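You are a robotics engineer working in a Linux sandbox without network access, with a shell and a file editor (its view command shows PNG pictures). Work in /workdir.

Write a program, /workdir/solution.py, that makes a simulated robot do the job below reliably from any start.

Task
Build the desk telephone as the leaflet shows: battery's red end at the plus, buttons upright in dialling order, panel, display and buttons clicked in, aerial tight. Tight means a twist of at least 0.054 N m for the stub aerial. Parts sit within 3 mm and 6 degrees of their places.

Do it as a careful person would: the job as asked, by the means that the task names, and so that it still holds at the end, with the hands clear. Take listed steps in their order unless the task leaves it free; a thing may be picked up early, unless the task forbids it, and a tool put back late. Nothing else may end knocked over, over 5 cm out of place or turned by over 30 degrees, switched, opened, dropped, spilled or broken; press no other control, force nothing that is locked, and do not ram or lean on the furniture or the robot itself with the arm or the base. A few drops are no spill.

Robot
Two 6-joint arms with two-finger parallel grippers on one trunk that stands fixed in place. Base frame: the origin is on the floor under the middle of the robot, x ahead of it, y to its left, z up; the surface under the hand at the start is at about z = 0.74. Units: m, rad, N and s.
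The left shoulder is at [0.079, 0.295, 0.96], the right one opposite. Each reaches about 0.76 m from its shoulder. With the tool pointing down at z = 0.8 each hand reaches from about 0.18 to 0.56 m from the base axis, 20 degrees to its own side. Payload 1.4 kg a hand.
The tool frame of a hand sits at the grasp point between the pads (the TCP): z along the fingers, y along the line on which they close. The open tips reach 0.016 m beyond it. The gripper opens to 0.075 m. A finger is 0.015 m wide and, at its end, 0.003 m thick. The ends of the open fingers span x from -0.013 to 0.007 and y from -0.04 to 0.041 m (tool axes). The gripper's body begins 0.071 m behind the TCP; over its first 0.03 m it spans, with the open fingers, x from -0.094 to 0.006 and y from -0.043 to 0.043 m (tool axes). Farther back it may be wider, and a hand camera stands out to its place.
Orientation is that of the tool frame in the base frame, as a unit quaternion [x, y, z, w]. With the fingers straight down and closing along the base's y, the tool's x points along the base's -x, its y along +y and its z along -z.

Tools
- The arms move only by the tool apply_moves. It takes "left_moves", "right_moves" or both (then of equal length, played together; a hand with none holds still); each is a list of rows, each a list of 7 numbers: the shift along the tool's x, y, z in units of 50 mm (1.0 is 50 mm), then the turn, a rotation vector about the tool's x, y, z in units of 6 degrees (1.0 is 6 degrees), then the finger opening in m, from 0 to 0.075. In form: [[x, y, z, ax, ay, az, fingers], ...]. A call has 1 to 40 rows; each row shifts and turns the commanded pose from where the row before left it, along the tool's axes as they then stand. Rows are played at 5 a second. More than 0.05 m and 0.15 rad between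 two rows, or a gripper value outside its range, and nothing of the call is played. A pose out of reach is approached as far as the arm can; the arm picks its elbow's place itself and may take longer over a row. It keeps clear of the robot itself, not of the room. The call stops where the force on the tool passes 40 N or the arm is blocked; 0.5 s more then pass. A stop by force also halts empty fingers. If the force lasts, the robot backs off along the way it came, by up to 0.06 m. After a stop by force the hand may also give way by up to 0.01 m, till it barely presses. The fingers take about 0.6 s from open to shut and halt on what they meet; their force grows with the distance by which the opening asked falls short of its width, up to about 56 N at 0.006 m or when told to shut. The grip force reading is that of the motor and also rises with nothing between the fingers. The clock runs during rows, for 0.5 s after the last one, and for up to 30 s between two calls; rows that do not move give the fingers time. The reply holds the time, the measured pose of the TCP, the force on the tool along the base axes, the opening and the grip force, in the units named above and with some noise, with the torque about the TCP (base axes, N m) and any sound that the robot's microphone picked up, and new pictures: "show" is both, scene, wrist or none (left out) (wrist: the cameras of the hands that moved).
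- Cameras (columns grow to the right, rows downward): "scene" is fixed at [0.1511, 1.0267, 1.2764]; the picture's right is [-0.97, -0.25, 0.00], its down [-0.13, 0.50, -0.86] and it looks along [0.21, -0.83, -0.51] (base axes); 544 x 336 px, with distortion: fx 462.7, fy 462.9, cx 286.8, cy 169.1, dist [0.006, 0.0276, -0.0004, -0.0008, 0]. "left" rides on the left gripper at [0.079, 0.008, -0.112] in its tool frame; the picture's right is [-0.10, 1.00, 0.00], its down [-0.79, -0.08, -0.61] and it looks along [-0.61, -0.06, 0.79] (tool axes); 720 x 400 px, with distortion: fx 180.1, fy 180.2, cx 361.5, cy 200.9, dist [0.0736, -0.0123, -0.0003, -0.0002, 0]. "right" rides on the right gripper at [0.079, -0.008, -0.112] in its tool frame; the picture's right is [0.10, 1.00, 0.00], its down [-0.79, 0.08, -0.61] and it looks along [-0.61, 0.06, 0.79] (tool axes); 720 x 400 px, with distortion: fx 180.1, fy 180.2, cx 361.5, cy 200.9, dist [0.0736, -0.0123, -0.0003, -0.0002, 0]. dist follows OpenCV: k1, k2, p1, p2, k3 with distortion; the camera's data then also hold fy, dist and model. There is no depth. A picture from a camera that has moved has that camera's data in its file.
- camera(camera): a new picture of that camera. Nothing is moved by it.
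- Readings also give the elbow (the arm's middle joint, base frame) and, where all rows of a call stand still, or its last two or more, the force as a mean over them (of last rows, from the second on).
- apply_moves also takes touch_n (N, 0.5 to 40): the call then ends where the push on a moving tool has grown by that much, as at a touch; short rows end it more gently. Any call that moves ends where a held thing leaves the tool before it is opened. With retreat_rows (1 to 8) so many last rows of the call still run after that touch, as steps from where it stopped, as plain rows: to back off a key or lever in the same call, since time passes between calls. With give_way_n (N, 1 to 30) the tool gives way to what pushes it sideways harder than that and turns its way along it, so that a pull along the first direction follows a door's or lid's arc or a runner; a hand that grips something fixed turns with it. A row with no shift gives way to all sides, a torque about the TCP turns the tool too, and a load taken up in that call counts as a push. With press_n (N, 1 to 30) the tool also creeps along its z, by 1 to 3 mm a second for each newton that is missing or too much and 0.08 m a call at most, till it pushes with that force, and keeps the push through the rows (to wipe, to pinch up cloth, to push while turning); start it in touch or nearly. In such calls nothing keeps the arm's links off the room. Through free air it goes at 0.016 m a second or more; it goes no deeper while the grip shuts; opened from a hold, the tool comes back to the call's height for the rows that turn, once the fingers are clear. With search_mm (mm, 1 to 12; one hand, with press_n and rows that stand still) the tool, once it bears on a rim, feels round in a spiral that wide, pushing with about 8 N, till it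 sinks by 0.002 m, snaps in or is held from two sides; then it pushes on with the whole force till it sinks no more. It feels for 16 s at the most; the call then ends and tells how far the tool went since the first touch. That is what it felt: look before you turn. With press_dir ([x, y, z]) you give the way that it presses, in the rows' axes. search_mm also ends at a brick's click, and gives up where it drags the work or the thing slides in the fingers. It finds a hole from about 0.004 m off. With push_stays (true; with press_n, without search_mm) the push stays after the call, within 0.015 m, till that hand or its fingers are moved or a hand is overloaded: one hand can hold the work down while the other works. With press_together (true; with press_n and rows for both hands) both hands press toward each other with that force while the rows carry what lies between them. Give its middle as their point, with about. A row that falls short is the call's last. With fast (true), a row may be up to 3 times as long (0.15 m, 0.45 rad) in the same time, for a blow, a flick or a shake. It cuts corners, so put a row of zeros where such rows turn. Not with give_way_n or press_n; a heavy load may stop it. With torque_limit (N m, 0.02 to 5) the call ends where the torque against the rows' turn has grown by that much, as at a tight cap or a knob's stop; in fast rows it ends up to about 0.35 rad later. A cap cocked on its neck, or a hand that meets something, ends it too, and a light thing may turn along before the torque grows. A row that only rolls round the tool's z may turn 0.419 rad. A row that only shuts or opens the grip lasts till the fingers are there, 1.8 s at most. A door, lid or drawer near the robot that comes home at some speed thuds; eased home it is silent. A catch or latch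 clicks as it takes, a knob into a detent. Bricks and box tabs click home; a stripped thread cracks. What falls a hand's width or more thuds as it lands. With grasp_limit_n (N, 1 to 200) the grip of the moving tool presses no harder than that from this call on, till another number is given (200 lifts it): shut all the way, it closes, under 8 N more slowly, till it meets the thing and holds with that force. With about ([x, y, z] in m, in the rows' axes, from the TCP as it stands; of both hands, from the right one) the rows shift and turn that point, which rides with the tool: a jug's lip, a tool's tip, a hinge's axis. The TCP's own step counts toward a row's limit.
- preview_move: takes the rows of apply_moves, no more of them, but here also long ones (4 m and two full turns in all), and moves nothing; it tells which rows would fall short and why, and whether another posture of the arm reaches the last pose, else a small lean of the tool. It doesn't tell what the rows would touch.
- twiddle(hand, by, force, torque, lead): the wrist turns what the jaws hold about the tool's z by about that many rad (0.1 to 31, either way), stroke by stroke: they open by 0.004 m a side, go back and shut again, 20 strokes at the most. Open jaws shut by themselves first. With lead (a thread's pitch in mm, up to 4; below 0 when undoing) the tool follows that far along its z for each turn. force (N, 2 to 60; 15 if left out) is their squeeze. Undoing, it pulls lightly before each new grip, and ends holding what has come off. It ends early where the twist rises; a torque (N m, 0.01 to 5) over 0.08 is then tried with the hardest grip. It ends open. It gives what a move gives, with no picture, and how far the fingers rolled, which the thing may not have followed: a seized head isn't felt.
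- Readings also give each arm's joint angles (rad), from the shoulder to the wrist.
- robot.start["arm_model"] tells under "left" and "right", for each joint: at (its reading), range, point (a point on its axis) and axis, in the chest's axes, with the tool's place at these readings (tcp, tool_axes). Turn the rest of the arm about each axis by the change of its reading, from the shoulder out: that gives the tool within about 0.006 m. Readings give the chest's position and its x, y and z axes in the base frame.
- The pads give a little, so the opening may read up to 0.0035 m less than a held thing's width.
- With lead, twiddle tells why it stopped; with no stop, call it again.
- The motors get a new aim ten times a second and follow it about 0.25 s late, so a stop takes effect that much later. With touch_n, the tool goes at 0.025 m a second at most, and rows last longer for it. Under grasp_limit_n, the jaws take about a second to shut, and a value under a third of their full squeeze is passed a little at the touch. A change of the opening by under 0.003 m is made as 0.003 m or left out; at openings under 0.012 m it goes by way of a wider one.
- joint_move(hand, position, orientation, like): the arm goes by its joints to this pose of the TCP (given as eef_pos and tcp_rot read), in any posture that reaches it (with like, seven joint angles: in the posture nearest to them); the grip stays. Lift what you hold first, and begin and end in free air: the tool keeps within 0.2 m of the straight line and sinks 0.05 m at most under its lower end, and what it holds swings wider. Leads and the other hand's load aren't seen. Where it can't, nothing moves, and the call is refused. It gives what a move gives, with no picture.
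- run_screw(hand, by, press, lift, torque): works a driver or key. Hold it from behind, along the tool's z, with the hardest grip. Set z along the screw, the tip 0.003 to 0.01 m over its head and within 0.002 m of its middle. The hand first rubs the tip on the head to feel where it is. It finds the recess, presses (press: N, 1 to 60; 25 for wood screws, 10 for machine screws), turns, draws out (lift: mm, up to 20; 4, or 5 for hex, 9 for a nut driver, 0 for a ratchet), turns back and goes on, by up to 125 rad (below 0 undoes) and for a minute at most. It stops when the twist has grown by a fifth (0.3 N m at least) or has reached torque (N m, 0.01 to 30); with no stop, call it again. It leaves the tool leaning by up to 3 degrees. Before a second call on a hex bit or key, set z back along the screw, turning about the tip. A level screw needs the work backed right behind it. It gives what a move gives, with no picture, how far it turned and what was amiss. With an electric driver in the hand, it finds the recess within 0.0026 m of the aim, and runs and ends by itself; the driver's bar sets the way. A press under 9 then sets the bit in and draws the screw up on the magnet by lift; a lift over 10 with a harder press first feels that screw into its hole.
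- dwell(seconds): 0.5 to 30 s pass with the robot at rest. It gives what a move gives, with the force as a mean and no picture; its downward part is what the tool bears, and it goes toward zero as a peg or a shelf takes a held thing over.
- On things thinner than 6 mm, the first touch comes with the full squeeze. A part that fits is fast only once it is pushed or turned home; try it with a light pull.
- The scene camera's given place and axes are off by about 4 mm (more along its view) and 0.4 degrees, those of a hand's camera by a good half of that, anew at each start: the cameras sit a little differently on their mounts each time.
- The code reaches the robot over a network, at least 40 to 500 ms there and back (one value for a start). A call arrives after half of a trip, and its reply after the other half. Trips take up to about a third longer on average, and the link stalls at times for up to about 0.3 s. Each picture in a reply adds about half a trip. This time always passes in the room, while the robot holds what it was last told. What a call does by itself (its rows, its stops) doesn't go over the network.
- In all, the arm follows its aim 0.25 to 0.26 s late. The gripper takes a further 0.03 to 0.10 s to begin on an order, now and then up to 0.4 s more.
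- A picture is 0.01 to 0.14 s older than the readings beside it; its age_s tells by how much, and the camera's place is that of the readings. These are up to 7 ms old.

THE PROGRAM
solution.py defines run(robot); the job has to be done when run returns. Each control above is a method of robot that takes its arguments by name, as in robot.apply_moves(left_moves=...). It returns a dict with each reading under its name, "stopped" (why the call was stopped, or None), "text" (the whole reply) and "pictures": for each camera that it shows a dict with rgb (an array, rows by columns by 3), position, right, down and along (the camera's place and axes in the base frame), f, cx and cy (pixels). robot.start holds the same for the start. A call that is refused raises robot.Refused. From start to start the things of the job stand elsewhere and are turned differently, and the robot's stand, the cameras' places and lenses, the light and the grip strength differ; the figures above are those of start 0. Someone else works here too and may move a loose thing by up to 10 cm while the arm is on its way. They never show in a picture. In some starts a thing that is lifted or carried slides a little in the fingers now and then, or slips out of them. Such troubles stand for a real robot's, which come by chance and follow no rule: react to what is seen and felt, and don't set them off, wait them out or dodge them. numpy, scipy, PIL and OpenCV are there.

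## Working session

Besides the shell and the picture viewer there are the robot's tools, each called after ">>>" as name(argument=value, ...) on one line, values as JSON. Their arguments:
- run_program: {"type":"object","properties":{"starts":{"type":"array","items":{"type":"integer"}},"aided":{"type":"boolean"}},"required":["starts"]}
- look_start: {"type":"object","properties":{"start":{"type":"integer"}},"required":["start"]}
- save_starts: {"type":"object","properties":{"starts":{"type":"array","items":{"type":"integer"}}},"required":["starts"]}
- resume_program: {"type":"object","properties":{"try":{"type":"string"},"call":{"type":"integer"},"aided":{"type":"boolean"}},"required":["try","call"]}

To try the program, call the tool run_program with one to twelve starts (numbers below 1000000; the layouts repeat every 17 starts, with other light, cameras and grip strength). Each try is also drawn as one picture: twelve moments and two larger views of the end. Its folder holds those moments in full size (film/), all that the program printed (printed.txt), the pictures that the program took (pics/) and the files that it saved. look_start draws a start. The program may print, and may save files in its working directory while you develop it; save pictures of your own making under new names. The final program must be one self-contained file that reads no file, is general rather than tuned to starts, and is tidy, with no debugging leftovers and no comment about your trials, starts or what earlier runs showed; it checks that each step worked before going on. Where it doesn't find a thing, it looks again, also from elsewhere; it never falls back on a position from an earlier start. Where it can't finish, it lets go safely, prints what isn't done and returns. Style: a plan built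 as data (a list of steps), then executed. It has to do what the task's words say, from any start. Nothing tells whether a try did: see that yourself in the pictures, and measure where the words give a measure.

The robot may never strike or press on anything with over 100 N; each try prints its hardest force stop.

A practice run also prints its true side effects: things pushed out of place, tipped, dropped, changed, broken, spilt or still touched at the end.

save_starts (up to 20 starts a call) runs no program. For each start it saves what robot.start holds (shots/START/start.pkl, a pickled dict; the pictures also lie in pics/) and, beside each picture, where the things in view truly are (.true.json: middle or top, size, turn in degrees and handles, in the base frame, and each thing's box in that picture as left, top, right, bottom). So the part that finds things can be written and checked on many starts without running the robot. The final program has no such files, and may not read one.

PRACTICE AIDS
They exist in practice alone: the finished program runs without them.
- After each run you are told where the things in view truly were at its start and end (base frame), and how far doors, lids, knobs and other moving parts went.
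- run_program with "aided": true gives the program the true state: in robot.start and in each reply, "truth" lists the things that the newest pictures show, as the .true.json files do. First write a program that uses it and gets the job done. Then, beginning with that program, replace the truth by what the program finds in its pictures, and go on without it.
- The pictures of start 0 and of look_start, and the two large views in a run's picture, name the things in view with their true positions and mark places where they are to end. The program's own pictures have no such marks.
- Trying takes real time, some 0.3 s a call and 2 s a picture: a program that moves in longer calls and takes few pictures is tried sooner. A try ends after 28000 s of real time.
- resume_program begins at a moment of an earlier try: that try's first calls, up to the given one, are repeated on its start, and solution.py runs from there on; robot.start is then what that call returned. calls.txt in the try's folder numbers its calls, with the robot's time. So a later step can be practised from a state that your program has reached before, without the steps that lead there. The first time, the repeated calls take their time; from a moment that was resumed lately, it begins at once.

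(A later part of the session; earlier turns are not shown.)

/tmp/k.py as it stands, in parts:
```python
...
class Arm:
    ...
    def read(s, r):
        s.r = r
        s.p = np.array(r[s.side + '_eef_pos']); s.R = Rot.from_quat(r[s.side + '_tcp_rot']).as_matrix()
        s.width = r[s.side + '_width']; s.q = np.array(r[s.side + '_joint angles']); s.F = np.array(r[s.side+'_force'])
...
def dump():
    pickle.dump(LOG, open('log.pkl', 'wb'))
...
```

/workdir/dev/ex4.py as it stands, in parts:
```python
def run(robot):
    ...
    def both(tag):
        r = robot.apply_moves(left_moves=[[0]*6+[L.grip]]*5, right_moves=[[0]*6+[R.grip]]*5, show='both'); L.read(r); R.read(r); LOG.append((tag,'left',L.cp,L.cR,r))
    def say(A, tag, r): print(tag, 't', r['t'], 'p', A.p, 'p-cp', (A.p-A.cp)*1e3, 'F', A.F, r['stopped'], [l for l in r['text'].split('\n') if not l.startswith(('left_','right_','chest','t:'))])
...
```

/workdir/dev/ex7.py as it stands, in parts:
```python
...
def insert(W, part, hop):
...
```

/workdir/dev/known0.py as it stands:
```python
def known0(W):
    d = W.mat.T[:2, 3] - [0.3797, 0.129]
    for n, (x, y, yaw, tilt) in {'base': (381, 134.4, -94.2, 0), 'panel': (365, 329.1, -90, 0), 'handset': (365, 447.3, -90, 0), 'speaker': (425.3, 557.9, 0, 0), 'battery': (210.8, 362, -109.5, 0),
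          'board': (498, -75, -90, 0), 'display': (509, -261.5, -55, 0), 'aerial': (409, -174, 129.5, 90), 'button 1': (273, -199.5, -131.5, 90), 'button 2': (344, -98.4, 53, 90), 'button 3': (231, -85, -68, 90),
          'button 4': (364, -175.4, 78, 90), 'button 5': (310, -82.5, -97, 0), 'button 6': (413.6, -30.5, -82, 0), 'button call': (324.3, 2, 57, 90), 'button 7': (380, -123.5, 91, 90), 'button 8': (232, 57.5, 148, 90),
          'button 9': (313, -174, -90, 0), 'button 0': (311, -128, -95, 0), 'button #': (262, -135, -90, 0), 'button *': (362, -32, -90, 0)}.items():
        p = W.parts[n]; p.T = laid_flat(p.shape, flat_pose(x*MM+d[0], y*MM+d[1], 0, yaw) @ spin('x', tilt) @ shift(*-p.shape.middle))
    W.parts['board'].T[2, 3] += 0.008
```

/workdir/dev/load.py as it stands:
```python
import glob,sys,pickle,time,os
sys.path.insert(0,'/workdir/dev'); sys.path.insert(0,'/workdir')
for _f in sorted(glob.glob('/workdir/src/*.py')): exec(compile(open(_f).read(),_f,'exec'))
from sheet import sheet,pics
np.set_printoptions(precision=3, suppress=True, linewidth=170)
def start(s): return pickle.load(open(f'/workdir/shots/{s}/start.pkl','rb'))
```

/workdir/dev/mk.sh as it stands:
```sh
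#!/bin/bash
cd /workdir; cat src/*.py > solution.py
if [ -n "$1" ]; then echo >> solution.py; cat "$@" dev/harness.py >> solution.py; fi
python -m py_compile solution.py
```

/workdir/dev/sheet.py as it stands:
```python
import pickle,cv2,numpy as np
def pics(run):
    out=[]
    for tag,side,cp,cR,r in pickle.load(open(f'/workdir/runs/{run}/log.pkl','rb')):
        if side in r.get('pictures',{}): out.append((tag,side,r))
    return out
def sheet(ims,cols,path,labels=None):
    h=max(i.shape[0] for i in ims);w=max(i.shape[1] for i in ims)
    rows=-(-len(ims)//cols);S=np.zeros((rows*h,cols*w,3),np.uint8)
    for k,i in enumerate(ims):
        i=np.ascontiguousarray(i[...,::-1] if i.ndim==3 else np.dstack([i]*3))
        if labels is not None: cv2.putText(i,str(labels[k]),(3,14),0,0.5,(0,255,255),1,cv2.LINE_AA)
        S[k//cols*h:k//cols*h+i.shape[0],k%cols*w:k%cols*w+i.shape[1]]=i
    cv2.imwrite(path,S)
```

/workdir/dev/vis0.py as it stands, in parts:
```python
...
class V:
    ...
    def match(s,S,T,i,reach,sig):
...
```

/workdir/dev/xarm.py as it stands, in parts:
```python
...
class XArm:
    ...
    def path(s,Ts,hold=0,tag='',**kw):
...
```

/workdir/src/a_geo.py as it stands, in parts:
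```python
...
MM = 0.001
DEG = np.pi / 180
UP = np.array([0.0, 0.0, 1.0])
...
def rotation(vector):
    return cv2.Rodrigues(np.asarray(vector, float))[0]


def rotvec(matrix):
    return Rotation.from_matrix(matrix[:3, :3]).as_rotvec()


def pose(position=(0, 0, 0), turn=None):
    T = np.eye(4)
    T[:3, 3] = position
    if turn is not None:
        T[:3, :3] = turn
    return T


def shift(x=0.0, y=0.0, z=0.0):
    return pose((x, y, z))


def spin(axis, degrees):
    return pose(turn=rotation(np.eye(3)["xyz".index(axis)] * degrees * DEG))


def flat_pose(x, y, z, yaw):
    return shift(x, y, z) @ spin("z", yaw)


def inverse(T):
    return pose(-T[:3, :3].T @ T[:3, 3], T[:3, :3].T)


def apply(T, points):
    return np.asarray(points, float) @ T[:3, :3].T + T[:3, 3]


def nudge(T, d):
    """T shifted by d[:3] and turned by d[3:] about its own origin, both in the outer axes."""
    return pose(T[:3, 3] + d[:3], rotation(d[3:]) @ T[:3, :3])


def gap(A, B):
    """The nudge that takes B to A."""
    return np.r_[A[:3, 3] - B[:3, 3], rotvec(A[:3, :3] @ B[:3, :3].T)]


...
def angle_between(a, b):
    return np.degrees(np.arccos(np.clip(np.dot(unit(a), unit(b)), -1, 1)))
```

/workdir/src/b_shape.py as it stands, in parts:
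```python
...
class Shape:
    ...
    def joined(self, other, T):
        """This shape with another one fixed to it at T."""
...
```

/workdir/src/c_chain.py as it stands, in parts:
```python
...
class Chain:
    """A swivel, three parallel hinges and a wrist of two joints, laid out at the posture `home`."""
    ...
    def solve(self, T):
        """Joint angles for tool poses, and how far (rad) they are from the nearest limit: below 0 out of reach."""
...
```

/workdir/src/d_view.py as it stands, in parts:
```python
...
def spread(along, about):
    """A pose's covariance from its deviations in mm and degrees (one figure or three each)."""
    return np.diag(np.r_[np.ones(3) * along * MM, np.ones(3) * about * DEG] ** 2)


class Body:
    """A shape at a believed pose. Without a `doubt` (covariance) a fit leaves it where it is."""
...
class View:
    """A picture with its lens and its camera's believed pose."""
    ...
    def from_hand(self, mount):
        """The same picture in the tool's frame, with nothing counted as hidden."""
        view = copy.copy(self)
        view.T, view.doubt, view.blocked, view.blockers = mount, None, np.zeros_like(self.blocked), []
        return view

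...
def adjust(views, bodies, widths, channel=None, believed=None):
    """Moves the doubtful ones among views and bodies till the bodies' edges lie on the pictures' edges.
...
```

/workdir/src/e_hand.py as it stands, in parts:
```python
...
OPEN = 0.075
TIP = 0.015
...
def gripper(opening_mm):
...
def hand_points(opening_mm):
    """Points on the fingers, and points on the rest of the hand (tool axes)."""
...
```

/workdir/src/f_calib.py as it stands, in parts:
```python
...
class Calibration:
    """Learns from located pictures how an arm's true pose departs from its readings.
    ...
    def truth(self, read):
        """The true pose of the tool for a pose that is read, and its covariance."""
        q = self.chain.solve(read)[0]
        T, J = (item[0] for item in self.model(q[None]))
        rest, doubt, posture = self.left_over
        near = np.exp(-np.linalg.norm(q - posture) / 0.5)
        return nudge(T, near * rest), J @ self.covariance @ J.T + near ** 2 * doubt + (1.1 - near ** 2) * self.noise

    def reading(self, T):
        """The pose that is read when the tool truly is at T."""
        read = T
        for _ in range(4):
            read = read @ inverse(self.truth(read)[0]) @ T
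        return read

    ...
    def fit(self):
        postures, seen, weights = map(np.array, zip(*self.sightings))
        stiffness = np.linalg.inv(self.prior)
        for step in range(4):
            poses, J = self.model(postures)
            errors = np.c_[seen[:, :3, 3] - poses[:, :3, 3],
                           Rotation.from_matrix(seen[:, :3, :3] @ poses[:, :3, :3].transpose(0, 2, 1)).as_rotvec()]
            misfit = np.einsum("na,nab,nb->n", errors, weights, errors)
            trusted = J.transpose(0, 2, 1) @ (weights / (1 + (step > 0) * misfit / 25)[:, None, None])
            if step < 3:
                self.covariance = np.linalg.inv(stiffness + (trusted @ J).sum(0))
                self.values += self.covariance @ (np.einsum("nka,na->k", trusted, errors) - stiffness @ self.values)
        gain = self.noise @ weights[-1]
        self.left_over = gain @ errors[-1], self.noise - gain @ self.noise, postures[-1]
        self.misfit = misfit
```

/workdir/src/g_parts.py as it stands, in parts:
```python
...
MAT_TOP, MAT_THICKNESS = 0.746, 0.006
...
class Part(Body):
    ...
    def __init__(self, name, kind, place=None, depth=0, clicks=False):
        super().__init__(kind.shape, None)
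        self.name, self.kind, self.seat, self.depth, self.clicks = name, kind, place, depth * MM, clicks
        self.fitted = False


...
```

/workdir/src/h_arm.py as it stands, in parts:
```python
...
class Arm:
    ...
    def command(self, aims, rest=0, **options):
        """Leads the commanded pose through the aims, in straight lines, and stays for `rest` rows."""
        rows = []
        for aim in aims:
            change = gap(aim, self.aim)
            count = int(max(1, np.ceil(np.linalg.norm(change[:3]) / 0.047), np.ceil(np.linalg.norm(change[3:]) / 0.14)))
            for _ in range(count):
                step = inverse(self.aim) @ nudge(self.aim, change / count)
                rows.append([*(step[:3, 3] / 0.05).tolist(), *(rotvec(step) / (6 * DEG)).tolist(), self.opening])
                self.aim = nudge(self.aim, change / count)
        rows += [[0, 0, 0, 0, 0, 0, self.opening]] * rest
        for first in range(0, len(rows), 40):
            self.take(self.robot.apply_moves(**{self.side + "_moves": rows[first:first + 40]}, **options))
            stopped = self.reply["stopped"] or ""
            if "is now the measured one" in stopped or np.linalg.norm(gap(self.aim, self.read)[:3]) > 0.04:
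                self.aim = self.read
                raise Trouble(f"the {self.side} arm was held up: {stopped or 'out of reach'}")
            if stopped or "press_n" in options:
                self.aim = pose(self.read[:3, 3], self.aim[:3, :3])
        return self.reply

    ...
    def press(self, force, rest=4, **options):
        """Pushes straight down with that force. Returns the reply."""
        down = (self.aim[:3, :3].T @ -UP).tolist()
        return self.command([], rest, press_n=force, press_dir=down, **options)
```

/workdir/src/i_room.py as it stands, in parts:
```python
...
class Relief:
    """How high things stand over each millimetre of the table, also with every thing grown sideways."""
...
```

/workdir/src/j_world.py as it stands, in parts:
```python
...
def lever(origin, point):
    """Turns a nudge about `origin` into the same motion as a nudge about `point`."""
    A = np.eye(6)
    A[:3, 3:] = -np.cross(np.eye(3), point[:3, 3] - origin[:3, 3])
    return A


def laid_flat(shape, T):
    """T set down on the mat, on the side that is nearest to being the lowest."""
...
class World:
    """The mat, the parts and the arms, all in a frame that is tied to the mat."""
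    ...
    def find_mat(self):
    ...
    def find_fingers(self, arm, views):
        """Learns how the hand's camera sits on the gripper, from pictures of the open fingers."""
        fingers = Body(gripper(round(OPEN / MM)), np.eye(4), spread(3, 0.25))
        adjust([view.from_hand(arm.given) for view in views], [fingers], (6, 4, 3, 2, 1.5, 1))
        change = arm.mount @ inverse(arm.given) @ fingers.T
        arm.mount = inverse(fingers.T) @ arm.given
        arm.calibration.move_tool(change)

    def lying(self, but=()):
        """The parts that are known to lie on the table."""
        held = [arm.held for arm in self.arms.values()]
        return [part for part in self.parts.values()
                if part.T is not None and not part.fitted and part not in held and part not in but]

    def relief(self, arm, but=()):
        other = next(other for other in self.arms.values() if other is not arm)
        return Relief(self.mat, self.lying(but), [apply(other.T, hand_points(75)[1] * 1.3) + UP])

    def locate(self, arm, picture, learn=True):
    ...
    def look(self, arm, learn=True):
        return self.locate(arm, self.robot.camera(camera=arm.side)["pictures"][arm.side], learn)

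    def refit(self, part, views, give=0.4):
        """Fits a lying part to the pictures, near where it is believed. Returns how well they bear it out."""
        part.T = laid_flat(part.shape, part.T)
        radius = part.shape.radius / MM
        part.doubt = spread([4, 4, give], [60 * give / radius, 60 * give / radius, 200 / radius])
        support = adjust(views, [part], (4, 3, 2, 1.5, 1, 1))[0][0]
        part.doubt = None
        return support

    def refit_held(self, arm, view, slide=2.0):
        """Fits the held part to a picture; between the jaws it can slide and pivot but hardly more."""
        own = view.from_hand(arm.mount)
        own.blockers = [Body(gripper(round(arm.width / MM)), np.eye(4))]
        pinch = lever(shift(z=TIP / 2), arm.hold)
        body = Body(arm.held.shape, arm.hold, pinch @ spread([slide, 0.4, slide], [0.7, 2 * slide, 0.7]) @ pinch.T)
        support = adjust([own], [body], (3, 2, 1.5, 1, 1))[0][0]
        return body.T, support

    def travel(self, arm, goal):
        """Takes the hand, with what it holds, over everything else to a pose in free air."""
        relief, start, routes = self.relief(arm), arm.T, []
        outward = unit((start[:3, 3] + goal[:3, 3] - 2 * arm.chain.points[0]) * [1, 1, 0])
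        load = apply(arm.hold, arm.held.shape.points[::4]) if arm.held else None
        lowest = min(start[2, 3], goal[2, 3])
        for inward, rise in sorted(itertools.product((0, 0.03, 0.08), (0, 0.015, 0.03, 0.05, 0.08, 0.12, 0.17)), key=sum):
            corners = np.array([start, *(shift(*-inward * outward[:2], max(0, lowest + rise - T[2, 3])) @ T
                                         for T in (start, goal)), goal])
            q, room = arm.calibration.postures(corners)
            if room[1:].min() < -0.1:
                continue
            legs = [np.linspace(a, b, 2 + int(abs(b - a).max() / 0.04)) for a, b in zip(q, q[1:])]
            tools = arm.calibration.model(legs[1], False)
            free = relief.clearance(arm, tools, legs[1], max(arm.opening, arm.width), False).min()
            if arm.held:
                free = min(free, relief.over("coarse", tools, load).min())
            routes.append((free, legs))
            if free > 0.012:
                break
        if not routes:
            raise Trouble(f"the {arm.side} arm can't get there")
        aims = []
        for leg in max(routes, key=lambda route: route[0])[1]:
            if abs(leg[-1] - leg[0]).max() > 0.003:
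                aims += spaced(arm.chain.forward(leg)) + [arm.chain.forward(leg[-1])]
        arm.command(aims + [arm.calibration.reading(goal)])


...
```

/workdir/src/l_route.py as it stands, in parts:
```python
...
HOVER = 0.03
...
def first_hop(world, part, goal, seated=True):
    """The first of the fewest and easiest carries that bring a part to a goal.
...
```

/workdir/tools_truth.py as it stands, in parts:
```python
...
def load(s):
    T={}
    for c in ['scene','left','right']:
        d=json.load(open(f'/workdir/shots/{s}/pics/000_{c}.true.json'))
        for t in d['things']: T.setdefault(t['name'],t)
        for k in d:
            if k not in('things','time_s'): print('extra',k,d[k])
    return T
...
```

```bash
cd /workdir && cat > /tmp/r.py <<'EOF'
import sys; sys.path.insert(0,'/workdir/dev')
from load import *
np.set_printoptions(precision=1,suppress=True,linewidth=170)
rd=lambda r: pose(r['left_eef_pos'],Rotation.from_quat(r['left_tcp_rot']).as_matrix())
def resid(run,dp,dr):
    st,log=pickle.load(open(f'/workdir/runs/{run}/rec.pkl','rb')); A=rd(st); E=[]
    for n,kw,r in log:
        for row in kw.get('left_moves',[]):
            row=np.array(row); A=A@pose((row[:3]*.05).round(dp),rotation((row[3:6]*6*DEG).round(dr)))
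        E.append(gap(rd(r),A)/np.repeat([MM,DEG],3))
    return np.array(E)
for run in ('012_start0','012_start17','012_start34'):
  for dr in (3,4,9):
    E=resid(run,4,dr); print(run,dr)
    for a in (8,16,24,32,40,48,56,64): print('   ',E[a:a+8].mean(0),E[a:a+8].std(0),'  ',E[a+119:a+127].mean(0),E[a+119:a+127].std(0)) if dr<9 or run=='012_start17' else 0
EOF
python /tmp/r.py
```

```text
012_start0 3
    [-0.3  1.1  2.2  0.4  0.   0. ] [0.7 0.3 0.7 0.  0.  0.1]    [ 1.   2.2  7.4 -0.9 -0.9  0.2] [0.7 0.4 1.2 0.1 0.1 0.1]
    [-0.6  1.   1.7  0.3  0.  -0.1] [0.4 0.5 0.3 0.  0.  0.1]    [ 1.1  1.9  7.6 -0.9 -0.8  0.2] [0.5 0.3 0.9 0.1 0.1 0.1]
    [-0.4  1.   1.7  0.3  0.1 -0.1] [0.3 0.2 0.5 0.  0.1 0.2]    [ 0.9  1.8  7.8 -0.9 -0.8  0.2] [0.4 0.6 1.  0.1 0.1 0.1]
    [-0.8  1.3  2.   0.3 -0.1  0.2] [0.4 0.4 0.8 0.1 0.1 0.1]    [ 1.1  1.2  7.6 -1.  -1.   1.2] [1.  0.6 1.  0.1 0.2 0.1]
    [-0.9  1.   1.7  0.7  0.1  0. ] [0.5 0.2 0.5 0.1 0.1 0.2]    [ 0.9  1.8  7.1 -0.1 -0.9  1. ] [0.8 0.5 1.6 0.5 0.2 0.1]
    [-1.   1.   1.2 -0.3 -0.7  0.5] [0.5 0.4 0.7 0.6 0.4 0.3]    [ 1.2  1.9  7.7 -0.4 -0.8  1.4] [0.7 0.7 0.8 0.4 0.2 0.3]
    [-0.3  0.2 -0.3 -1.7 -1.2  0.5] [0.8 0.5 0.5 0.1 0.1 0.1]    [ 2.1  0.5  6.2 -1.4 -0.5  1.6] [1.2 1.  1.4 0.2 0.2 0.1]
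    [ 0.1  0.  -0.2 -1.5 -1.1  0.6] [0.8 0.4 0.3 0.2 0.1 0.1]    [ 2.   0.9  6.2 -1.3 -0.7  1.2] [0.5 0.4 0.6 0.2 0.1 0.1]
012_start0 4
    [-0.2  1.1  2.2  0.3  0.   0.3] [0.7 0.3 0.7 0.  0.  0.1]    [-0.8  1.3  2.4  0.4 -0.3 -0.4] [0.7 0.4 1.2 0.1 0.1 0.1]
    [-0.4  1.   1.7  0.2  0.   0.2] [0.4 0.5 0.3 0.  0.  0.1]    [-0.7  1.   2.5  0.4 -0.2 -0.4] [0.5 0.3 0.9 0.1 0.1 0.1]
    [-0.3  1.   1.7  0.3  0.1  0.1] [0.3 0.2 0.5 0.  0.1 0.2]    [-0.9  0.9  2.7  0.4 -0.2 -0.4] [0.4 0.6 0.9 0.1 0.1 0.1]
    [-0.6  1.4  2.   0.3 -0.1  0.4] [0.4 0.4 0.8 0.1 0.1 0.1]    [-0.7  0.3  2.4  0.2 -0.4  0.6] [1.  0.5 1.  0.1 0.2 0.1]
    [-0.8  1.   1.8  0.4 -0.1  0.6] [0.5 0.2 0.5 0.1 0.1 0.1]    [-1.   0.9  1.9  0.4 -0.3  0.4] [0.8 0.5 1.5 0.1 0.2 0.1]
    [-0.8  1.1  1.2  0.5 -0.3  0.6] [0.5 0.4 0.7 0.1 0.2 0.1]    [-0.7  0.9  2.4  0.3 -0.4  0.2] [0.7 0.7 0.9 0.1 0.1 0.1]
    [-0.2  0.4 -0.2 -0.  -0.3 -0. ] [0.8 0.5 0.5 0.1 0.1 0.1]    [ 0.1 -0.5  1.  -0.  -0.2 -0.3] [1.2 0.9 1.4 0.2 0.2 0.1]
    [ 0.2  0.2 -0.2  0.  -0.3  0. ] [0.8 0.4 0.3 0.1 0.1 0.1]    [ 0.  -0.1  0.9 -0.1 -0.3 -0.5] [0.5 0.4 0.6 0.1 0.1 0.1]
012_start0 9
012_start17 3
    [-1.   1.1  1.4  0.4 -0.   0.1] [0.4 0.4 0.3 0.  0.  0.1]    [ 2.8  2.5  5.2 -0.2 -1.4  0.8] [0.5 0.3 1.  0.1 0.1 0.1]
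    [-0.6  1.3  1.7  0.3 -0.   0.1] [0.2 0.1 0.3 0.1 0.  0.2]    [ 2.7  2.6  5.3 -0.3 -1.4  1. ] [0.5 0.4 1.  0.1 0.1 0.1]
    [-0.7  0.9  1.6  0.3 -0.   0.2] [0.2 0.3 0.2 0.1 0.  0.2]    [ 2.7  2.7  4.9 -0.2 -1.3  1. ] [0.6 0.4 1.2 0.1 0.1 0.1]
    [-1.   1.1  1.5  0.4  0.   0.3] [0.3 0.3 0.3 0.1 0.1 0.1]    [ 2.5  2.8  4.7 -0.1 -1.3  1.7] [0.4 0.5 1.1 0.1 0.1 0.1]
    [-1.1  1.   1.2  0.8 -0.   0.2] [0.4 0.2 0.3 0.3 0.1 0.1]    [ 2.6  2.9  4.7  0.7 -1.3  1.6] [0.5 0.5 1.1 0.4 0.1 0.2]
    [-1.   1.1  1.3  0.4 -0.8  0.8] [0.5 0.2 0.4 0.4 0.4 0.3]    [ 3.   2.7  5.3  0.2 -1.3  2.1] [0.6 0.4 0.6 0.5 0.1 0.4]
    [-0.2 -0.2 -0.3 -0.7 -1.5  0.6] [0.4 0.5 0.3 0.1 0.1 0. ]    [ 3.   2.3  2.7 -0.6 -0.9  2.1] [0.8 0.4 0.7 0.1 0.1 0.1]
    [-0.2  0.1 -0.3 -0.5 -1.3  1. ] [0.7 0.4 0.5 0.1 0.1 0.1]    [ 3.3  2.   3.4 -0.9 -0.9  1.8] [1.1 0.7 1.  0.2 0.2 0.1]
012_start17 4
    [-1.   1.1  1.4  0.3 -0.   0.2] [0.4 0.4 0.3 0.  0.  0.1]    [-1.3  0.5 -0.4  0.6  0.3 -0.4] [0.5 0.3 1.  0.1 0.1 0.1]
    [-0.6  1.3  1.7  0.3 -0.   0.1] [0.2 0.1 0.3 0.1 0.  0.2]    [-1.3  0.5 -0.2  0.5  0.3 -0.3] [0.5 0.4 1.  0.1 0.1 0.1]
    [-0.8  0.8  1.6  0.2 -0.   0.2] [0.2 0.3 0.2 0.1 0.  0.2]    [-1.4  0.7 -0.7  0.6  0.4 -0.3] [0.6 0.4 1.2 0.1 0.1 0.1]
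    [-1.   1.   1.5  0.3  0.   0.4] [0.3 0.3 0.3 0.1 0.1 0.1]    [-1.7  0.9 -0.9  0.7  0.5  0.5] [0.4 0.5 1.1 0.1 0.1 0.1]
    [-1.1  0.9  1.1  0.4  0.1  0.6] [0.4 0.2 0.3 0.1 0.1 0.1]    [-1.6  0.9 -0.8  0.7  0.4  0.5] [0.5 0.5 1.1 0.1 0.1 0.2]
    [-1.1  1.2  1.3  0.7  0.3  0.6] [0.4 0.2 0.4 0.2 0.1 0.1]    [-1.2  0.6 -0.3  0.6  0.5  0.4] [0.6 0.4 0.6 0.2 0.1 0.2]
    [-0.4 -0.1 -0.3  0.4  0.4 -0.2] [0.4 0.5 0.3 0.1 0.1 0.1]    [-1.3  0.2 -3.   0.3  0.8 -0.2] [0.8 0.4 0.7 0.1 0.1 0.1]
    [-0.4  0.2 -0.3  0.4  0.5 -0. ] [0.7 0.4 0.5 0.1 0.1 0.1]    [-1.1 -0.1 -2.3  0.3  0.6 -0.4] [1.1 0.7 1.  0.1 0.2 0.1]
012_start17 9
    [-1.   1.1  1.4  0.3 -0.   0.2] [0.4 0.4 0.3 0.  0.  0.1]    [-1.6  0.2 -0.3  0.7  0.1 -0.6] [0.5 0.3 1.  0.1 0.1 0.1]
    [-0.6  1.3  1.7  0.3 -0.   0.1] [0.2 0.1 0.3 0.1 0.  0.2]    [-1.7  0.3 -0.2  0.6  0.1 -0.4] [0.5 0.4 1.  0.1 0.1 0.1]
    [-0.8  0.8  1.6  0.2 -0.   0.2] [0.2 0.3 0.2 0.1 0.  0.2]    [-1.7  0.5 -0.6  0.7  0.2 -0.4] [0.6 0.4 1.2 0.1 0.1 0.1]
    [-1.   1.   1.5  0.3  0.   0.4] [0.3 0.3 0.3 0.1 0.1 0.1]    [-2.   0.7 -0.8  0.8  0.3  0.4] [0.4 0.5 1.1 0.1 0.1 0.1]
    [-1.1  0.9  1.1  0.4  0.1  0.6] [0.4 0.2 0.3 0.1 0.1 0.1]    [-2.   0.7 -0.7  0.8  0.3  0.3] [0.5 0.5 1.1 0.1 0.1 0.2]
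    [-1.1  1.2  1.3  0.7  0.2  0.6] [0.4 0.2 0.4 0.2 0.1 0.1]    [-1.6  0.4 -0.2  0.7  0.3  0.3] [0.6 0.4 0.6 0.2 0.1 0.2]
    [-0.4 -0.1 -0.3  0.5  0.2 -0.3] [0.4 0.5 0.3 0.1 0.1 0. ]    [-1.7  0.1 -2.9  0.5  0.6 -0.2] [0.8 0.4 0.7 0.1 0.1 0.1]
    [-0.4  0.2 -0.3  0.5  0.3 -0.2] [0.7 0.4 0.5 0.1 0.1 0.1]    [-1.5 -0.3 -2.2  0.4  0.4 -0.4] [1.1 0.7 1.  0.1 0.2 0.1]
012_start34 3
    [-0.2  0.2  2.   0.4 -0.1  0.4] [0.6 0.2 0.7 0.  0.  0.1]    [ 2.1  2.5  6.8 -0.6 -0.9  0.9] [0.5 0.5 0.9 0.1 0.1 0. ]
    [-0.2  1.   1.7  0.4 -0.   0.4] [0.3 0.4 0.4 0.  0.  0.2]    [ 2.6  2.6  6.2 -0.6 -0.9  0.7] [0.6 0.6 0.9 0.1 0.1 0.1]
    [-0.3  1.2  2.   0.3 -0.   0.3] [0.7 0.5 0.6 0.1 0.1 0.2]    [ 1.9  2.6  4.7 -0.6 -0.7  0.7] [0.6 0.5 1.1 0.1 0.1 0.1]
    [-0.2  1.3  1.9  0.3 -0.1  0.5] [0.4 0.6 0.6 0.1 0.1 0.1]    [ 2.   1.9  5.5 -0.5 -0.8  1.3] [0.9 0.9 1.3 0.1 0.1 0.1]
    [-0.7  0.8  1.2  0.8 -0.   0.4] [0.5 0.9 0.5 0.2 0.1 0.2]    [ 1.7  2.3  5.3  0.2 -1.   1.3] [0.7 0.5 1.2 0.2 0.2 0.1]
    [-0.4  0.5  1.7  0.1 -0.7  1. ] [0.5 0.5 0.7 0.5 0.3 0.3]    [ 1.9  2.2  5.9 -0.6 -1.2  1.6] [0.5 0.4 0.8 0.4 0.2 0.3]
    [-0.4  0.1 -0.5 -1.3 -0.9  0.8] [0.4 0.4 0.5 0.1 0.1 0.1]    [ 2.7  0.8  4.5 -1.4 -1.1  1.8] [1.1 0.6 1.1 0.1 0.2 0.1]
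    [-1.   0.  -0.5 -0.9 -0.8  0.8] [0.8 0.6 0.4 0.2 0.2 0.1]    [ 2.3  1.3  3.7 -1.6 -1.   1.4] [1.  1.2 1.3 0.3 0.2 0.2]
012_start34 4
    [-0.3  0.2  2.   0.4 -0.   0.3] [0.6 0.2 0.7 0.  0.  0.1]    [-0.5  1.2  0.4  0.9  0.1  0.1] [0.5 0.5 0.9 0.1 0.1 0. ]
    [-0.3  1.1  1.7  0.4 -0.   0.3] [0.3 0.4 0.4 0.  0.  0.2]    [ 0.   1.3 -0.3  0.9  0.1 -0.1] [0.6 0.6 0.9 0.1 0.1 0.1]
    [-0.3  1.2  2.   0.3  0.   0.2] [0.7 0.5 0.6 0.1 0.1 0.2]    [-0.7  1.4 -1.8  0.9  0.2 -0.1] [0.6 0.5 1.1 0.1 0.1 0.1]
    [-0.3  1.3  1.9  0.3 -0.1  0.4] [0.4 0.6 0.6 0.1 0.1 0.1]    [-0.6  0.8 -0.9  1.   0.1  0.5] [0.9 0.9 1.3 0.1 0.1 0.1]
    [-0.7  0.9  1.2  0.5 -0.1  0.6] [0.5 0.9 0.5 0.1 0.1 0.1]    [-0.9  1.2 -1.2  1.1  0.1  0.6] [0.7 0.5 1.2 0.2 0.1 0.1]
    [-0.5  0.6  1.7  0.8 -0.2  0.7] [0.5 0.5 0.7 0.2 0.1 0.1]    [-0.8  1.  -0.6  0.9  0.2  0.2] [0.5 0.4 0.8 0.1 0.2 0.2]
    [-0.5  0.3 -0.5  0.6  0.1 -0. ] [0.4 0.4 0.5 0.  0.1 0.1]    [ 0.  -0.3 -2.1  0.6  0.2 -0.3] [1.1 0.6 1.1 0.1 0.2 0.1]
    [-1.1  0.2 -0.5  0.8  0.2 -0.1] [0.8 0.6 0.4 0.1 0.1 0.1]    [-0.4  0.2 -2.9  0.7  0.3 -0.4] [1.  1.2 1.3 0.1 0.2 0.1]
012_start34 9
```

```bash
cd /workdir && cat > /tmp/r.py <<'EOF'
import sys; sys.path.insert(0,'/workdir/dev')
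from load import *
np.set_printoptions(precision=1,suppress=True,linewidth=170)
st,log=pickle.load(open('/workdir/runs/011_start0/rec.pkl','rb'))
for side,rng in (('left',range(108,121)),('right',range(195,205))):
  rd=lambda r: pose(r[side+'_eef_pos'],Rotation.from_quat(r[side+'_tcp_rot']).as_matrix()); A=rd(st)
  for k,(n,kw,r) in enumerate(log,1):
    for row in kw.get(side+'_moves',[]):
        row=np.array(row); A=A@pose((row[:3]*.05).round(4),rotation((row[3:6]*6*DEG).round(4)))
    if k in rng and n=='apply_moves': print(k,{a:b for a,b in kw.items() if 'moves' not in a and a!='press_dir'},r['t'],rd(r)[:3,3]*1e3,'read-aim',gap(rd(r),A)/np.repeat([MM,DEG],3),r[side+'_force'],r[side+'_width'])
print(log[114][2]['text'])
EOF
python /tmp/r.py; grep -l "touch" runs/*/printed.txt; cat dev/ex6.py | head -40
```

```text
108 {} 116.7 [437.2 101.  803.7] read-aim [ 2.7 -0.6 -1.4 -0.  -0.3 -0. ] [2.0, -1.5, -1.7] 0.0392
109 {} 117.6 [437.3 100.  804.1] read-aim [ 0.9  0.  -2.7  0.2  0.  -0.2] [-1.7, 1.3, -2.1] 0.0392
110 {} 118.7 [437.5  99.7 801.7] read-aim [ 0.3 -0.1  0.3 -0.1 -0.4 -0.2] [-3.2, 2.2, 0.2] 0.0392
111 {} 119.6 [437.5 100.9 798.4] read-aim [ 0.1  0.9  1.6  0.  -0.3 -0.3] [-4.5, 2.8, 2.2] 0.0392
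113 {'press_n': 8} 121.4 [437.4 100.7 797.2] read-aim [-0.   0.7  0.4  0.1 -0.2 -0.3] [-1.8, 1.4, 9.7] 0.0392
114 {'press_n': 15} 122.9 [437.1 101.  795.9] read-aim [-0.3  1.  -0.9  0.2 -0.3 -0.3] [-0.6, -0.1, 15.5] 0.0392
115 {'press_n': 25} 124.3 [437.3 102.2 794.4] read-aim [-0.1  2.2 -2.4  0.6 -0.4 -0.2] [-0.2, -1.5, 23.6] 0.0392
116 {} 125.8 [438.2 102.3 793. ] read-aim [ 0.8  2.3 -3.8  0.8 -0.4 -0.2] [-2.4, -1.2, 22.2] 0.048
117 {} 126.6 [440.7 100.1 813. ] read-aim [  3.4  -0.4 -19.7  -0.1  -0.6  -0. ] [0.7, -0.2, -1.8] 0.0472
119 {} 132.5 [239.7 460.5 986.3] read-aim [  0.4   0.3 -18.    0.1  -0.4  -0.2] [0.4, -0.2, -0.4] 0.0472
120 {} 135.4 [239.2 460.7 986.5] read-aim [ -0.1   0.5 -17.8   0.1  -0.2  -0.2] [-1.1, -0.4, -2.1] 0.0472
195 {} 225.0 [435.  111.3 826.3] read-aim [ 2.4 -1.   0.1 -0.3 -0.5 -0. ] [1.3, 2.1, 0.4] 0.0307
196 {} 225.8 [434.2 111.2 823.9] read-aim [ 1.4 -1.6  3.1 -0.2 -0.6 -0.1] [-4.6, -4.6, 4.7] 0.0307
197 {} 226.7 [434.7 111.6 820.2] read-aim [ 1.  -1.3  9.6 -0.  -0.6 -0.2] [-5.1, -5.5, 14.0] 0.0308
199 {'press_n': 8} 228.5 [435.3 111.8 821.1] read-aim [ 1.6 -1.1 10.5 -0.2 -0.3 -0.3] [-5.3, -5.5, 8.2] 0.0307
200 {'press_n': 15} 230.0 [435.  112.6 817.4] read-aim [ 1.3 -0.3  6.8  0.2 -0.3 -0.3] [1.1, 0.0, 14.0] 0.0307
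201 {'press_n': 25} 231.5 [435.1 112.9 813.9] read-aim [ 1.4  0.   3.3  0.7  0.2 -0.1] [-1.1, -5.7, 25.0] 0.0307
202 {} 233.8 [435.3 112.7 817.4] read-aim [ 1.6 -0.2  6.8  1.  -0.1 -0.3] [4.0, 3.4, 1.0] 0.0388
203 {} 234.7 [434.6 114.5 830.3] read-aim [  0.1   2.1 -19.2   0.3   0.   -0.1] [0.3, -0.8, -1.9] 0.0386
t: 124.3
left_eef_pos: [0.4373, 0.1022, 0.7944]
left_tcp_rot: [0.738, 0.675, -0.008, 0.02]
left_force: [-0.2, -1.5, 23.6]
left_mean force: [-0.23, -0.83, 21.8]
left_wrist_torque: [-0.33, 0.37, -0.07]
left_width: 0.0392
left_grip_force: 55.8
left_joint angles: [0.564, 0.796, 0.0, 1.459, 0.852, 1.545, -1.094]
left_elbow: [0.236, 0.1879, 1.1449]
right_eef_pos: [0.2489, -0.3034, 1.0]
right_tcp_rot: [0.01, 1.0, 0.013, 0.019]
right_force: [0.2, 0.7, 0.7]
right_mean force: [0.05, 0.05, 0.04]
right_wrist_torque: [-0.01, -0.04, -0.01]
right_width: 0.075
right_grip_force: 0.1
right_joint angles: [-0.038, -0.18, 0.0, 1.902, 1.382, 1.543, -0.017]
right_elbow: [0.0328, -0.299, 1.2199]
left joints allow a turn about the tool's z of: [0.873, -3.316]
chest position: [-0.0004, -0.0001, 0.9601]
chest axes: [[1.0, 0.0, 0.0003], [0.0, 1.0, 0.0001], [-0.0003, -0.0001, 1.0]]
runs/006_start0/printed.txt
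def run(robot):
    rng=np.random.default_rng(1); A=XArm(robot,'right'); D=np.array([1,5,3,9,8,10])*1e-3
    def jac(q): return np.array([gap(A.C.forward(q+1e-5*e),A.C.forward(q))/1e-5 for e in np.eye(6)]).T
    def rq(r): return np.array(r['right_joint angles'])[JOINTS]
    XArm(robot,'left').travel(shift(0.28,0.42,1.0)@ori(25,0))
    T0=shift(0.40,-0.05,0.85)@ori(0,10); A.travel(T0,hold=3); res={}
    for trial in range(10):
        for ctl in ('I','J3','J3c','J6'):
            T=shift(*rng.normal(size=2)*0.02,0)@T0; A.path([shift(*rng.normal(size=2)*0.02,0.02)@T]); r=A.path([shift(0,0,0.004)@T],hold=1); E=[]
            goals=[shift(0,0,0.004)@T]*4+[shift(0,0,0.002)@T,T,shift(0,0,-0.002)@T]; last=np.zeros(6)
            for k,G in enumerate(goals):
                e=gap(G,A.read); q=rq(r); qc=A.C.solve(A.aim)[0]; J=jac(q)
                if k==0: E.append(e[:3]*1e3)
                if ctl=='I': N=shift(*e[:3])@A.aim
                else:
                    dq=np.r_[np.linalg.solve(J[:3,:3],e[:3]),0,0,0]
                    if ctl=='J6': dq=np.linalg.solve(J.T@np.diag([1,1,1,.01,.01,.01])@J+np.diag([0,0,0,1,1,1])*.02,J.T@np.diag([1,1,1,.01,.01,.01])@e)
                    new=qc+dq
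                    if ctl!='J3':
                        room=np.maximum(0,0.7*D-np.sign(dq)*(qc-q)); new+=np.sign(dq)*room*np.clip(np.abs(dq)/1.5e-3,0,1)
                    N=A.C.forward(new)@inverse(A.C.forward(qc))@A.aim
                r=A.path([N],hold=0 if k%2 else 1,tag=ctl); E.append(gap(G,A.read)[:3]*1e3)
            res.setdefault(ctl,[]).append(E)
    for c,E in res.items():
        E=np.array(E); print(c,'xy',np.sqrt((E[...,:2]**2).sum(-1).mean(0)).round(2),'z',np.sqrt((E[...,2]**2).mean(0)).round(2))
    for g in (0.07,0.066,0.03,0.026,0.02,0.024,0.014,0.018,0.014,0.0):
        p=A.read; A.grip=g; A.path([],hold=3); print(g,(gap(A.read,p)[:3]*1e3).round(1),end=';')
    pickle.dump(LOG,open('log.pkl','wb'))
```

```bash
cd /workdir && cat > src/h_arm.py <<'EOF'


# ---------------------------------------------------------------- moving an arm

RESTS = {"left": flat_pose(0.24, 0.45, 1.0, 30) @ spin("y", 180), "right": shift(0.25, -0.31, 1.0) @ spin("y", 180)}


class Trouble(Exception):
    """A step did not go as it should."""


class Arm:
    """One arm. `T` is where its tool truly is; `read` and `aim` are its measured and its commanded pose."""

    def __init__(self, robot, side):
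        start = robot.start
        self.robot, self.side = robot, side
        self.chain = Chain(start["arm_model"][side], pose(start["chest position"], np.array(start["chest axes"]).T))
        self.calibration = Calibration(self.chain)
        self.take(start)
        self.aim, self.opening = self.read, OPEN
        self.given = self.mount = inverse(self.read) @ View(start["pictures"][side]).read
        self.held = self.hold = None
        self.clicked = False

    def take(self, reply):
        self.reply = reply
        self.read = pose(reply[self.side + "_eef_pos"], Rotation.from_quat(reply[self.side + "_tcp_rot"]).as_matrix())
        self.width = reply[self.side + "_width"]
        self.push = reply.get(self.side + "_mean force", reply[self.side + "_force"])[2]

    @property
    def T(self):
        return self.calibration.truth(self.read)[0]

    def command(self, aims, rest=0, **options):
        """Leads the commanded pose through the aims, in straight lines, and stays for `rest` rows."""
        rows = []
        for aim in aims:
            start, change = self.aim, gap(aim, self.aim)
            count = int(max(1, np.ceil(np.linalg.norm(change[:3]) / 0.047), np.ceil(np.linalg.norm(change[3:]) / 0.14)))
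            for k in range(count):
                step = inverse(self.aim) @ nudge(start, change * (k + 1) / count)
                along, about = step[:3, 3].round(4), rotvec(step).round(4)
                rows.append([*(along / 0.05).tolist(), *(about / (6 * DEG)).tolist(), self.opening])
                self.aim = self.aim @ pose(along, rotation(about))
        rows += [[0, 0, 0, 0, 0, 0, self.opening]] * rest
        for first in range(0, len(rows), 40):
            self.take(self.robot.apply_moves(**{self.side + "_moves": rows[first:first + 40]}, **options))
            self.clicked |= "click" in self.reply["text"]
            if self.reply["stopped"] or np.linalg.norm(gap(self.aim, self.read)[:3]) > 0.05:
                if self.reply["stopped"]:
                    self.aim = self.read
                raise Trouble(f"the {self.side} arm was held up: {self.reply['stopped'] or 'out of reach'}")

    def set_fingers(self, opening, rest=3, **options):
        self.opening = float(np.clip(opening, 0, OPEN))
        self.command([], rest, **options)

    def step(self, T, rise=0.0, rest=2):
        """Moves the aim by what lies between the tool and a true pose nearby.

        With `rise` it comes down from that far above, so that the joints' friction acts alike every time.
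        """
        target = self.calibration.reading(T)
        if self.chain.solve(target)[1] < -0.12:
            raise Trouble(f"the {self.side} arm can't reach there")
        aim = nudge(self.aim, gap(target, self.read))
        if np.linalg.norm(gap(aim, target)[:3]) > 0.022:
            raise Trouble(f"something is in the {self.side} hand's way")
        self.command([shift(z=rise * share) @ aim for share in ((1, 1, 0.75, 0.5, 0.25, 0) if rise else (0,))], rest)

    def lift(self, height):
        self.command([self.calibration.reading(shift(z=height) @ self.T)])

    def error(self, T, point):
        """By how much a point of the tool has still to move to be where it is at T."""
        return apply(T, point) - apply(self.T, point)

    def settle(self, T, within=1.0, turn=1.0, point=(0, 0, TIP), tries=6):
        """Corrects till a point of the tool is `within` so many mm of where it is at T, and the tool within `turn`
        degrees. Returns whether it got there."""
        for attempt in range(tries + 1):
            error = self.error(T, point)
            askew = np.linalg.norm(gap(T, self.T)[3:]) > turn * DEG and attempt < tries / 2
            if not askew and np.linalg.norm(error * [1, 1, 0.5]) < within * MM * (1 + 0.1 * attempt):
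                return True
            if attempt < tries:
                gain = 1.0 if askew or np.linalg.norm(error) > 0.002 else 0.8
                self.step(T if askew else shift(*gain * error) @ self.T, 0.008)
        return False

    def press(self, force):
        """Pushes down in steps, up to that force or till something clicks, and eases off again."""
        start, depth = self.aim, 0.0
        downward = gap(self.calibration.reading(shift(z=-0.01) @ self.T), self.read) / 0.01
        while not self.clicked and self.push < force - 1 and depth < 0.03:
            depth += np.clip((force - self.push) / 3000, 0.0015, 0.004)
            self.command([nudge(start, downward * depth)], 3)
            note('      press %.1f' % (depth / MM), self.reply.get(self.side + '_mean force'), (self.T[:3, 3] / MM).round(1), extra(self.reply))  #D
        self.command([nudge(start, downward * -0.001)], 1)
EOF
python - <<'EOF'
import re
p='/workdir/src/j_world.py'; s=open(p).read()
s=s.replace('''    def relief(self, arm, but=()):
        other = next(other for other in self.arms.values() if other is not arm)
        return Relief(self.mat, self.lying(but), [apply(other.T, hand_points(75)[1] * 1.3) + UP])
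''','''    def other(self, arm):
        return self.arms["left" if arm.side == "right" else "right"]

    def relief(self, arm, but=()):
        """What stands in an arm's way while the other one is at rest."""
        return Relief(self.mat, self.lying(but), [apply(RESTS[self.other(arm).side], hand_points(75)[1] * 1.3) + UP])
''')
a=s.index('    def refit_held'); b=s.index('    def travel')
s=s[:a]+'''    def fit_held(self, arm, view, doubt=None):
        """Fits the held part to a picture, given how it may lie off about the pinch. Returns the hold and its support."""
        own = view.from_hand(arm.mount)
        own.blockers = [Body(gripper(round(arm.width / MM)), np.eye(4))]
        pinch = lever(shift(z=TIP / 2), arm.hold)
        body = Body(arm.held.shape, arm.hold, None if doubt is None else pinch @ doubt @ pinch.T)
        support = adjust([own], [body], (1,) if doubt is None else (3, 2, 1.5, 1, 1))[0][0]
        return body.T, support

    def watch_held(self, arm, view):
        """Keeps the known hold unless the picture shows that the part has slid or pivoted between the jaws."""
        before = self.fit_held(arm, view)[1]
        downward = np.r_[arm.T[2, :3] * [1, 0, 1], 0, 0, 0] * 2 * MM
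        hold, after = self.fit_held(arm, view, spread([0.5, 0.3, 0.5], [0.4, 2, 0.4]) + np.outer(downward, downward))
        note('      held %.2f -> %.2f' % (before, after), mmdeg(gap(hold, arm.hold)))  #D
        if after > before + 0.1:
            arm.hold = hold
        return max(before, after)

'''+s[b:]
open(p,'w').write(s)
p='/workdir/src/f_calib.py'; s=open(p).read()
s=s.replace("        self.misfit = misfit\n",""); open(p,'w').write(s)
EOF
cat > src/m_skills.py <<'EOF'


# ---------------------------------------------------------------- taking, setting down and fitting

def clear_way(world, arm):
    """Sends the other arm to its rest."""
    other = world.other(arm)
    if np.linalg.norm(other.T[:3, 3] - RESTS[other.side][:3, 3]) > 0.04:
        world.travel(other, RESTS[other.side])


def take(world, part, hop):
    """Grips a lying part, learns how it sits in the fingers and lifts it a little."""
    arm, width = hop.arm, part.kind.widths[hop.grip]
    grip = inverse(part.T) @ hop.start @ part.kind.tools[hop.grip]
    clear_way(world, arm)
    arm.opening = min(OPEN, width + 0.012)
    world.travel(arm, shift(z=HOVER) @ part.T @ grip)
    T0 = part.T  #D
    support = world.refit(part, [world.look(arm)])
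    note(' take', part.name, arm.side, 'lean %.0f' % angle_between(arm.T[:3, 2], -UP), 'sup %.2f' % support, mmdeg(gap(part.T, T0)))  #D
    if support < 0.35:
        raise Trouble(f"the {part.name} is not where it was")
    arm.step(shift(z=0.010) @ part.T @ grip)
    arm.settle(part.T @ grip, 1.2, 1.2)
    e = mmdeg(gap(arm.T, part.T @ grip))  #D
    arm.set_fingers(0, 4)
    if not -0.004 < arm.width - width < 0.0015:
        raise Trouble(f"the fingers missed the {part.name}")
    view = world.look(arm)
    off = gap(inverse(arm.T) @ part.T @ grip, np.eye(4)) * [1, 0, 1, 0, 1, 0]
    arm.held, arm.hold = part, nudge(np.eye(4), off) @ inverse(grip)
    level = np.r_[np.cross(arm.T[2, :3], [0, 1, 0]), 0, 0, 0] * 1.5 * MM
    H = arm.hold  #D
    arm.hold, support = world.fit_held(arm, view, spread(0.3, 0.4) + np.outer(level, level))
    note('   grip', e, 'w %.1f' % (arm.width / MM), 'sup %.2f' % support, mmdeg(gap(arm.hold, H)), 'sz %.2f' % (arm.calibration.truth(arm.read)[1][2, 2] ** .5 / MM))  #D
    arm.lift(0.025)


def let_go(arm, spare):
    arm.set_fingers(arm.width + spare)
    arm.held = None
    arm.lift(0.035)


def set_down(world, part, hop):
    """Sets the held part down on the mat."""
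    arm, tool = hop.arm, hop.end @ part.kind.tools[hop.release]

    def resting(T):
        return shift(z=MAT_TOP - apply(T @ arm.hold, part.shape.hull)[:, 2].min()) @ T

    world.travel(arm, shift(z=0.02) @ resting(tool))
    world.watch_held(arm, world.look(arm))
    arm.step(shift(z=0.004) @ resting(tool))
    arm.step(shift(z=-0.0005) @ resting(arm.T))
    note('   put', 'z %.1f' % ((arm.T[2, 3] - resting(arm.T)[2, 3]) / MM), arm.push, 'tilt %.0f' % angle_between((arm.T @ arm.hold)[:3, 2], UP))  #D
    part.T = laid_flat(part.shape, arm.T @ arm.hold)
    let_go(arm, 0.012)


def insert(world, part, hop):
    """Brings the held part into its seat on the phone and lets go."""
    arm, phone = hop.arm, world.phone
    seat = inverse(phone.T) @ hop.end

    def above(height):
        return shift(z=height) @ phone.T @ seat @ inverse(arm.hold)

    def sight(free=True):
        """Looks at the phone and the held part; returns how the part lies off its seat."""
        view = world.look(arm, free)
        T0 = phone.T  #D
        support = world.refit(phone, [view], 1.0)
        world.watch_held(arm, view)
        off = gap(view.T @ inverse(arm.mount) @ arm.hold, phone.T @ seat)
        note('    sight phone %.2f' % support, mmdeg(gap(phone.T, T0)), 'off', mmdeg(off), 'push', arm.push)  #D
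        return off

    world.travel(arm, above(part.depth + 0.016))
    sight()
    for attempt in range(5):
        arm.step(above(part.depth + 0.004), 0.008 * (attempt > 0))
        sight()
        n = world.robot.n  #D
        arm.settle(above(part.depth + 0.002), 0.5, 0.8, arm.hold[:3, 3])
        note('    settled in', world.robot.n - n, mmdeg(gap(arm.T @ arm.hold, above(part.depth + 0.002) @ arm.hold)))  #D
        arm.clicked = False
        arm.step(shift(z=-arm.error(above(part.depth - 0.0055), arm.hold[:3, 3])[2] * -1) @ arm.T)
        note('    kin', mmdeg(gap(arm.T @ arm.hold, above(0) @ arm.hold)), extra(arm.reply))  #D
        off = sight(False)
        if off[2] < part.depth - 0.002:
            break
        arm.lift(0.008)
    else:
        raise Trouble(f"the {part.name} does not go in")
    arm.press(32 if part.clicks else 5)
    sight(False)  #D
    let_go(arm, 0.007)
    part.T = phone.T @ seat
    view = world.look(arm); s = world.refit(phone, [view], 1.0); part.T = phone.T @ seat; view.blockers = [phone]; s1 = adjust([view], [part], (1,))[0][0]; part.doubt = spread(2, 3)  #D
    s2 = adjust([view], [part], (3, 2, 1.5, 1, 1))[0][0]; part.doubt = None; note('   done %.2f seated %.2f free %.2f' % (s, s1, s2), mmdeg(gap(part.T, phone.T @ seat)))  #D
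    phone.shape, part.fitted = phone.shape.joined(part.shape, part.seat), True
EOF
cat > dev/harness.py <<'EOF'
import pickle, time, traceback
class Rec:
    "logs every call without its pixels"
    now = None
    def __init__(s, robot): s.r, s.start, s.Refused, s.log, s.n = robot, robot.start, robot.Refused, [], 0; Rec.now = s
    def __getattr__(s, name):
        def call(**kw):
            r = getattr(s.r, name)(**kw); s.n += 1
            s.log.append((name, kw, {**r, 'pictures': {k: {a: b for a, b in p.items() if a != 'rgb'} for k, p in r.get('pictures', {}).items()}}))
            return r
        return call
np.set_printoptions(precision=2, suppress=True, linewidth=170)
NOTES = []
def note(*a): NOTES.append(' '.join(map(str, ('#%d' % Rec.now.n, *a))))
def mmdeg(d): return (np.asarray(d)/np.repeat([MM,DEG],3)).round(1)
def extra(r):
    return ' | '.join(l for l in r['text'].split('\n') if not re.match(r'(t:|left|right|chest|truth|picture)',l))[:400]
def run(robot):
    R = Rec(robot); t = time.process_time()
    try: main(R)
    except Exception: note(traceback.format_exc()); print(traceback.format_exc()[-300:])
    finally:
        print('calls', R.n, 'cpu %.0f' % (time.process_time()-t)); pickle.dump((robot.start, R.log), open('rec.pkl', 'wb')); open('notes.txt', 'w').write('\n'.join(NOTES) + '\n')
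EOF
cat > dev/ex9.py <<'EOF'
def fit(W, name):
    part = W.parts[name]
    for _ in range(5):
        hop = first_hop(W, part, W.phone.T @ part.seat); take(W, part, hop)
        if hop.release is None: return insert(W, part, hop)
        set_down(W, part, hop)
def begin(robot):
    W = World(robot); W.find_mat(); known0(W)
    for side, spots in (('right', [(.33, -.15, .86, 10), (.36, -.05, .84, 40)]), ('left', [(.36, .42, .88, 0), (.38, .2, .86, -30)])):
        arm = W.arms[side]; clear_way(W, arm); vs = [View(W.robot.start['pictures'][side])]
        for x, y, z, yaw in spots: W.travel(arm, shift(x, y, z) @ spin('z', yaw) @ spin('y', 180)); vs.append(W.look(arm))
        W.find_fingers(arm, vs)
    return W
def main(robot):
    W = begin(robot)
    for n in ('speaker', 'battery', 'board', 'panel', 'display', 'button 5', 'button 6', 'button call', 'button 2', 'handset'): fit(W, n)
EOF
python - <<'EOF'
p='/workdir/src/j_world.py'; s=open(p).read()
s=s.replace("        part.T = laid_flat(part.shape, part.T)\n        radius","        part.T = shift(z=part.raised) @ laid_flat(part.shape, part.T)\n        radius"); open(p,'w').write(s)
p='/workdir/src/g_parts.py'; s=open(p).read()
s=s.replace("        self.fitted = False\n","        self.fitted, self.raised = False, 0.0\n"); open(p,'w').write(s)
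p='/workdir/dev/known0.py'; s=open(p).read()
s=s.replace("W.parts['board'].T[2, 3] += 0.008","W.parts['board'].T[2, 3] += 0.008; W.parts['board'].raised = .008").replace("(262, -135, -90, 0)","(258, -134, -84, 0)").replace("(362, -32, -90, 0)","(362, -30, -93, 0)"); open(p,'w').write(s)
EOF
dev/mk.sh dev/known0.py dev/ex9.py
```

```text
(no output)
```

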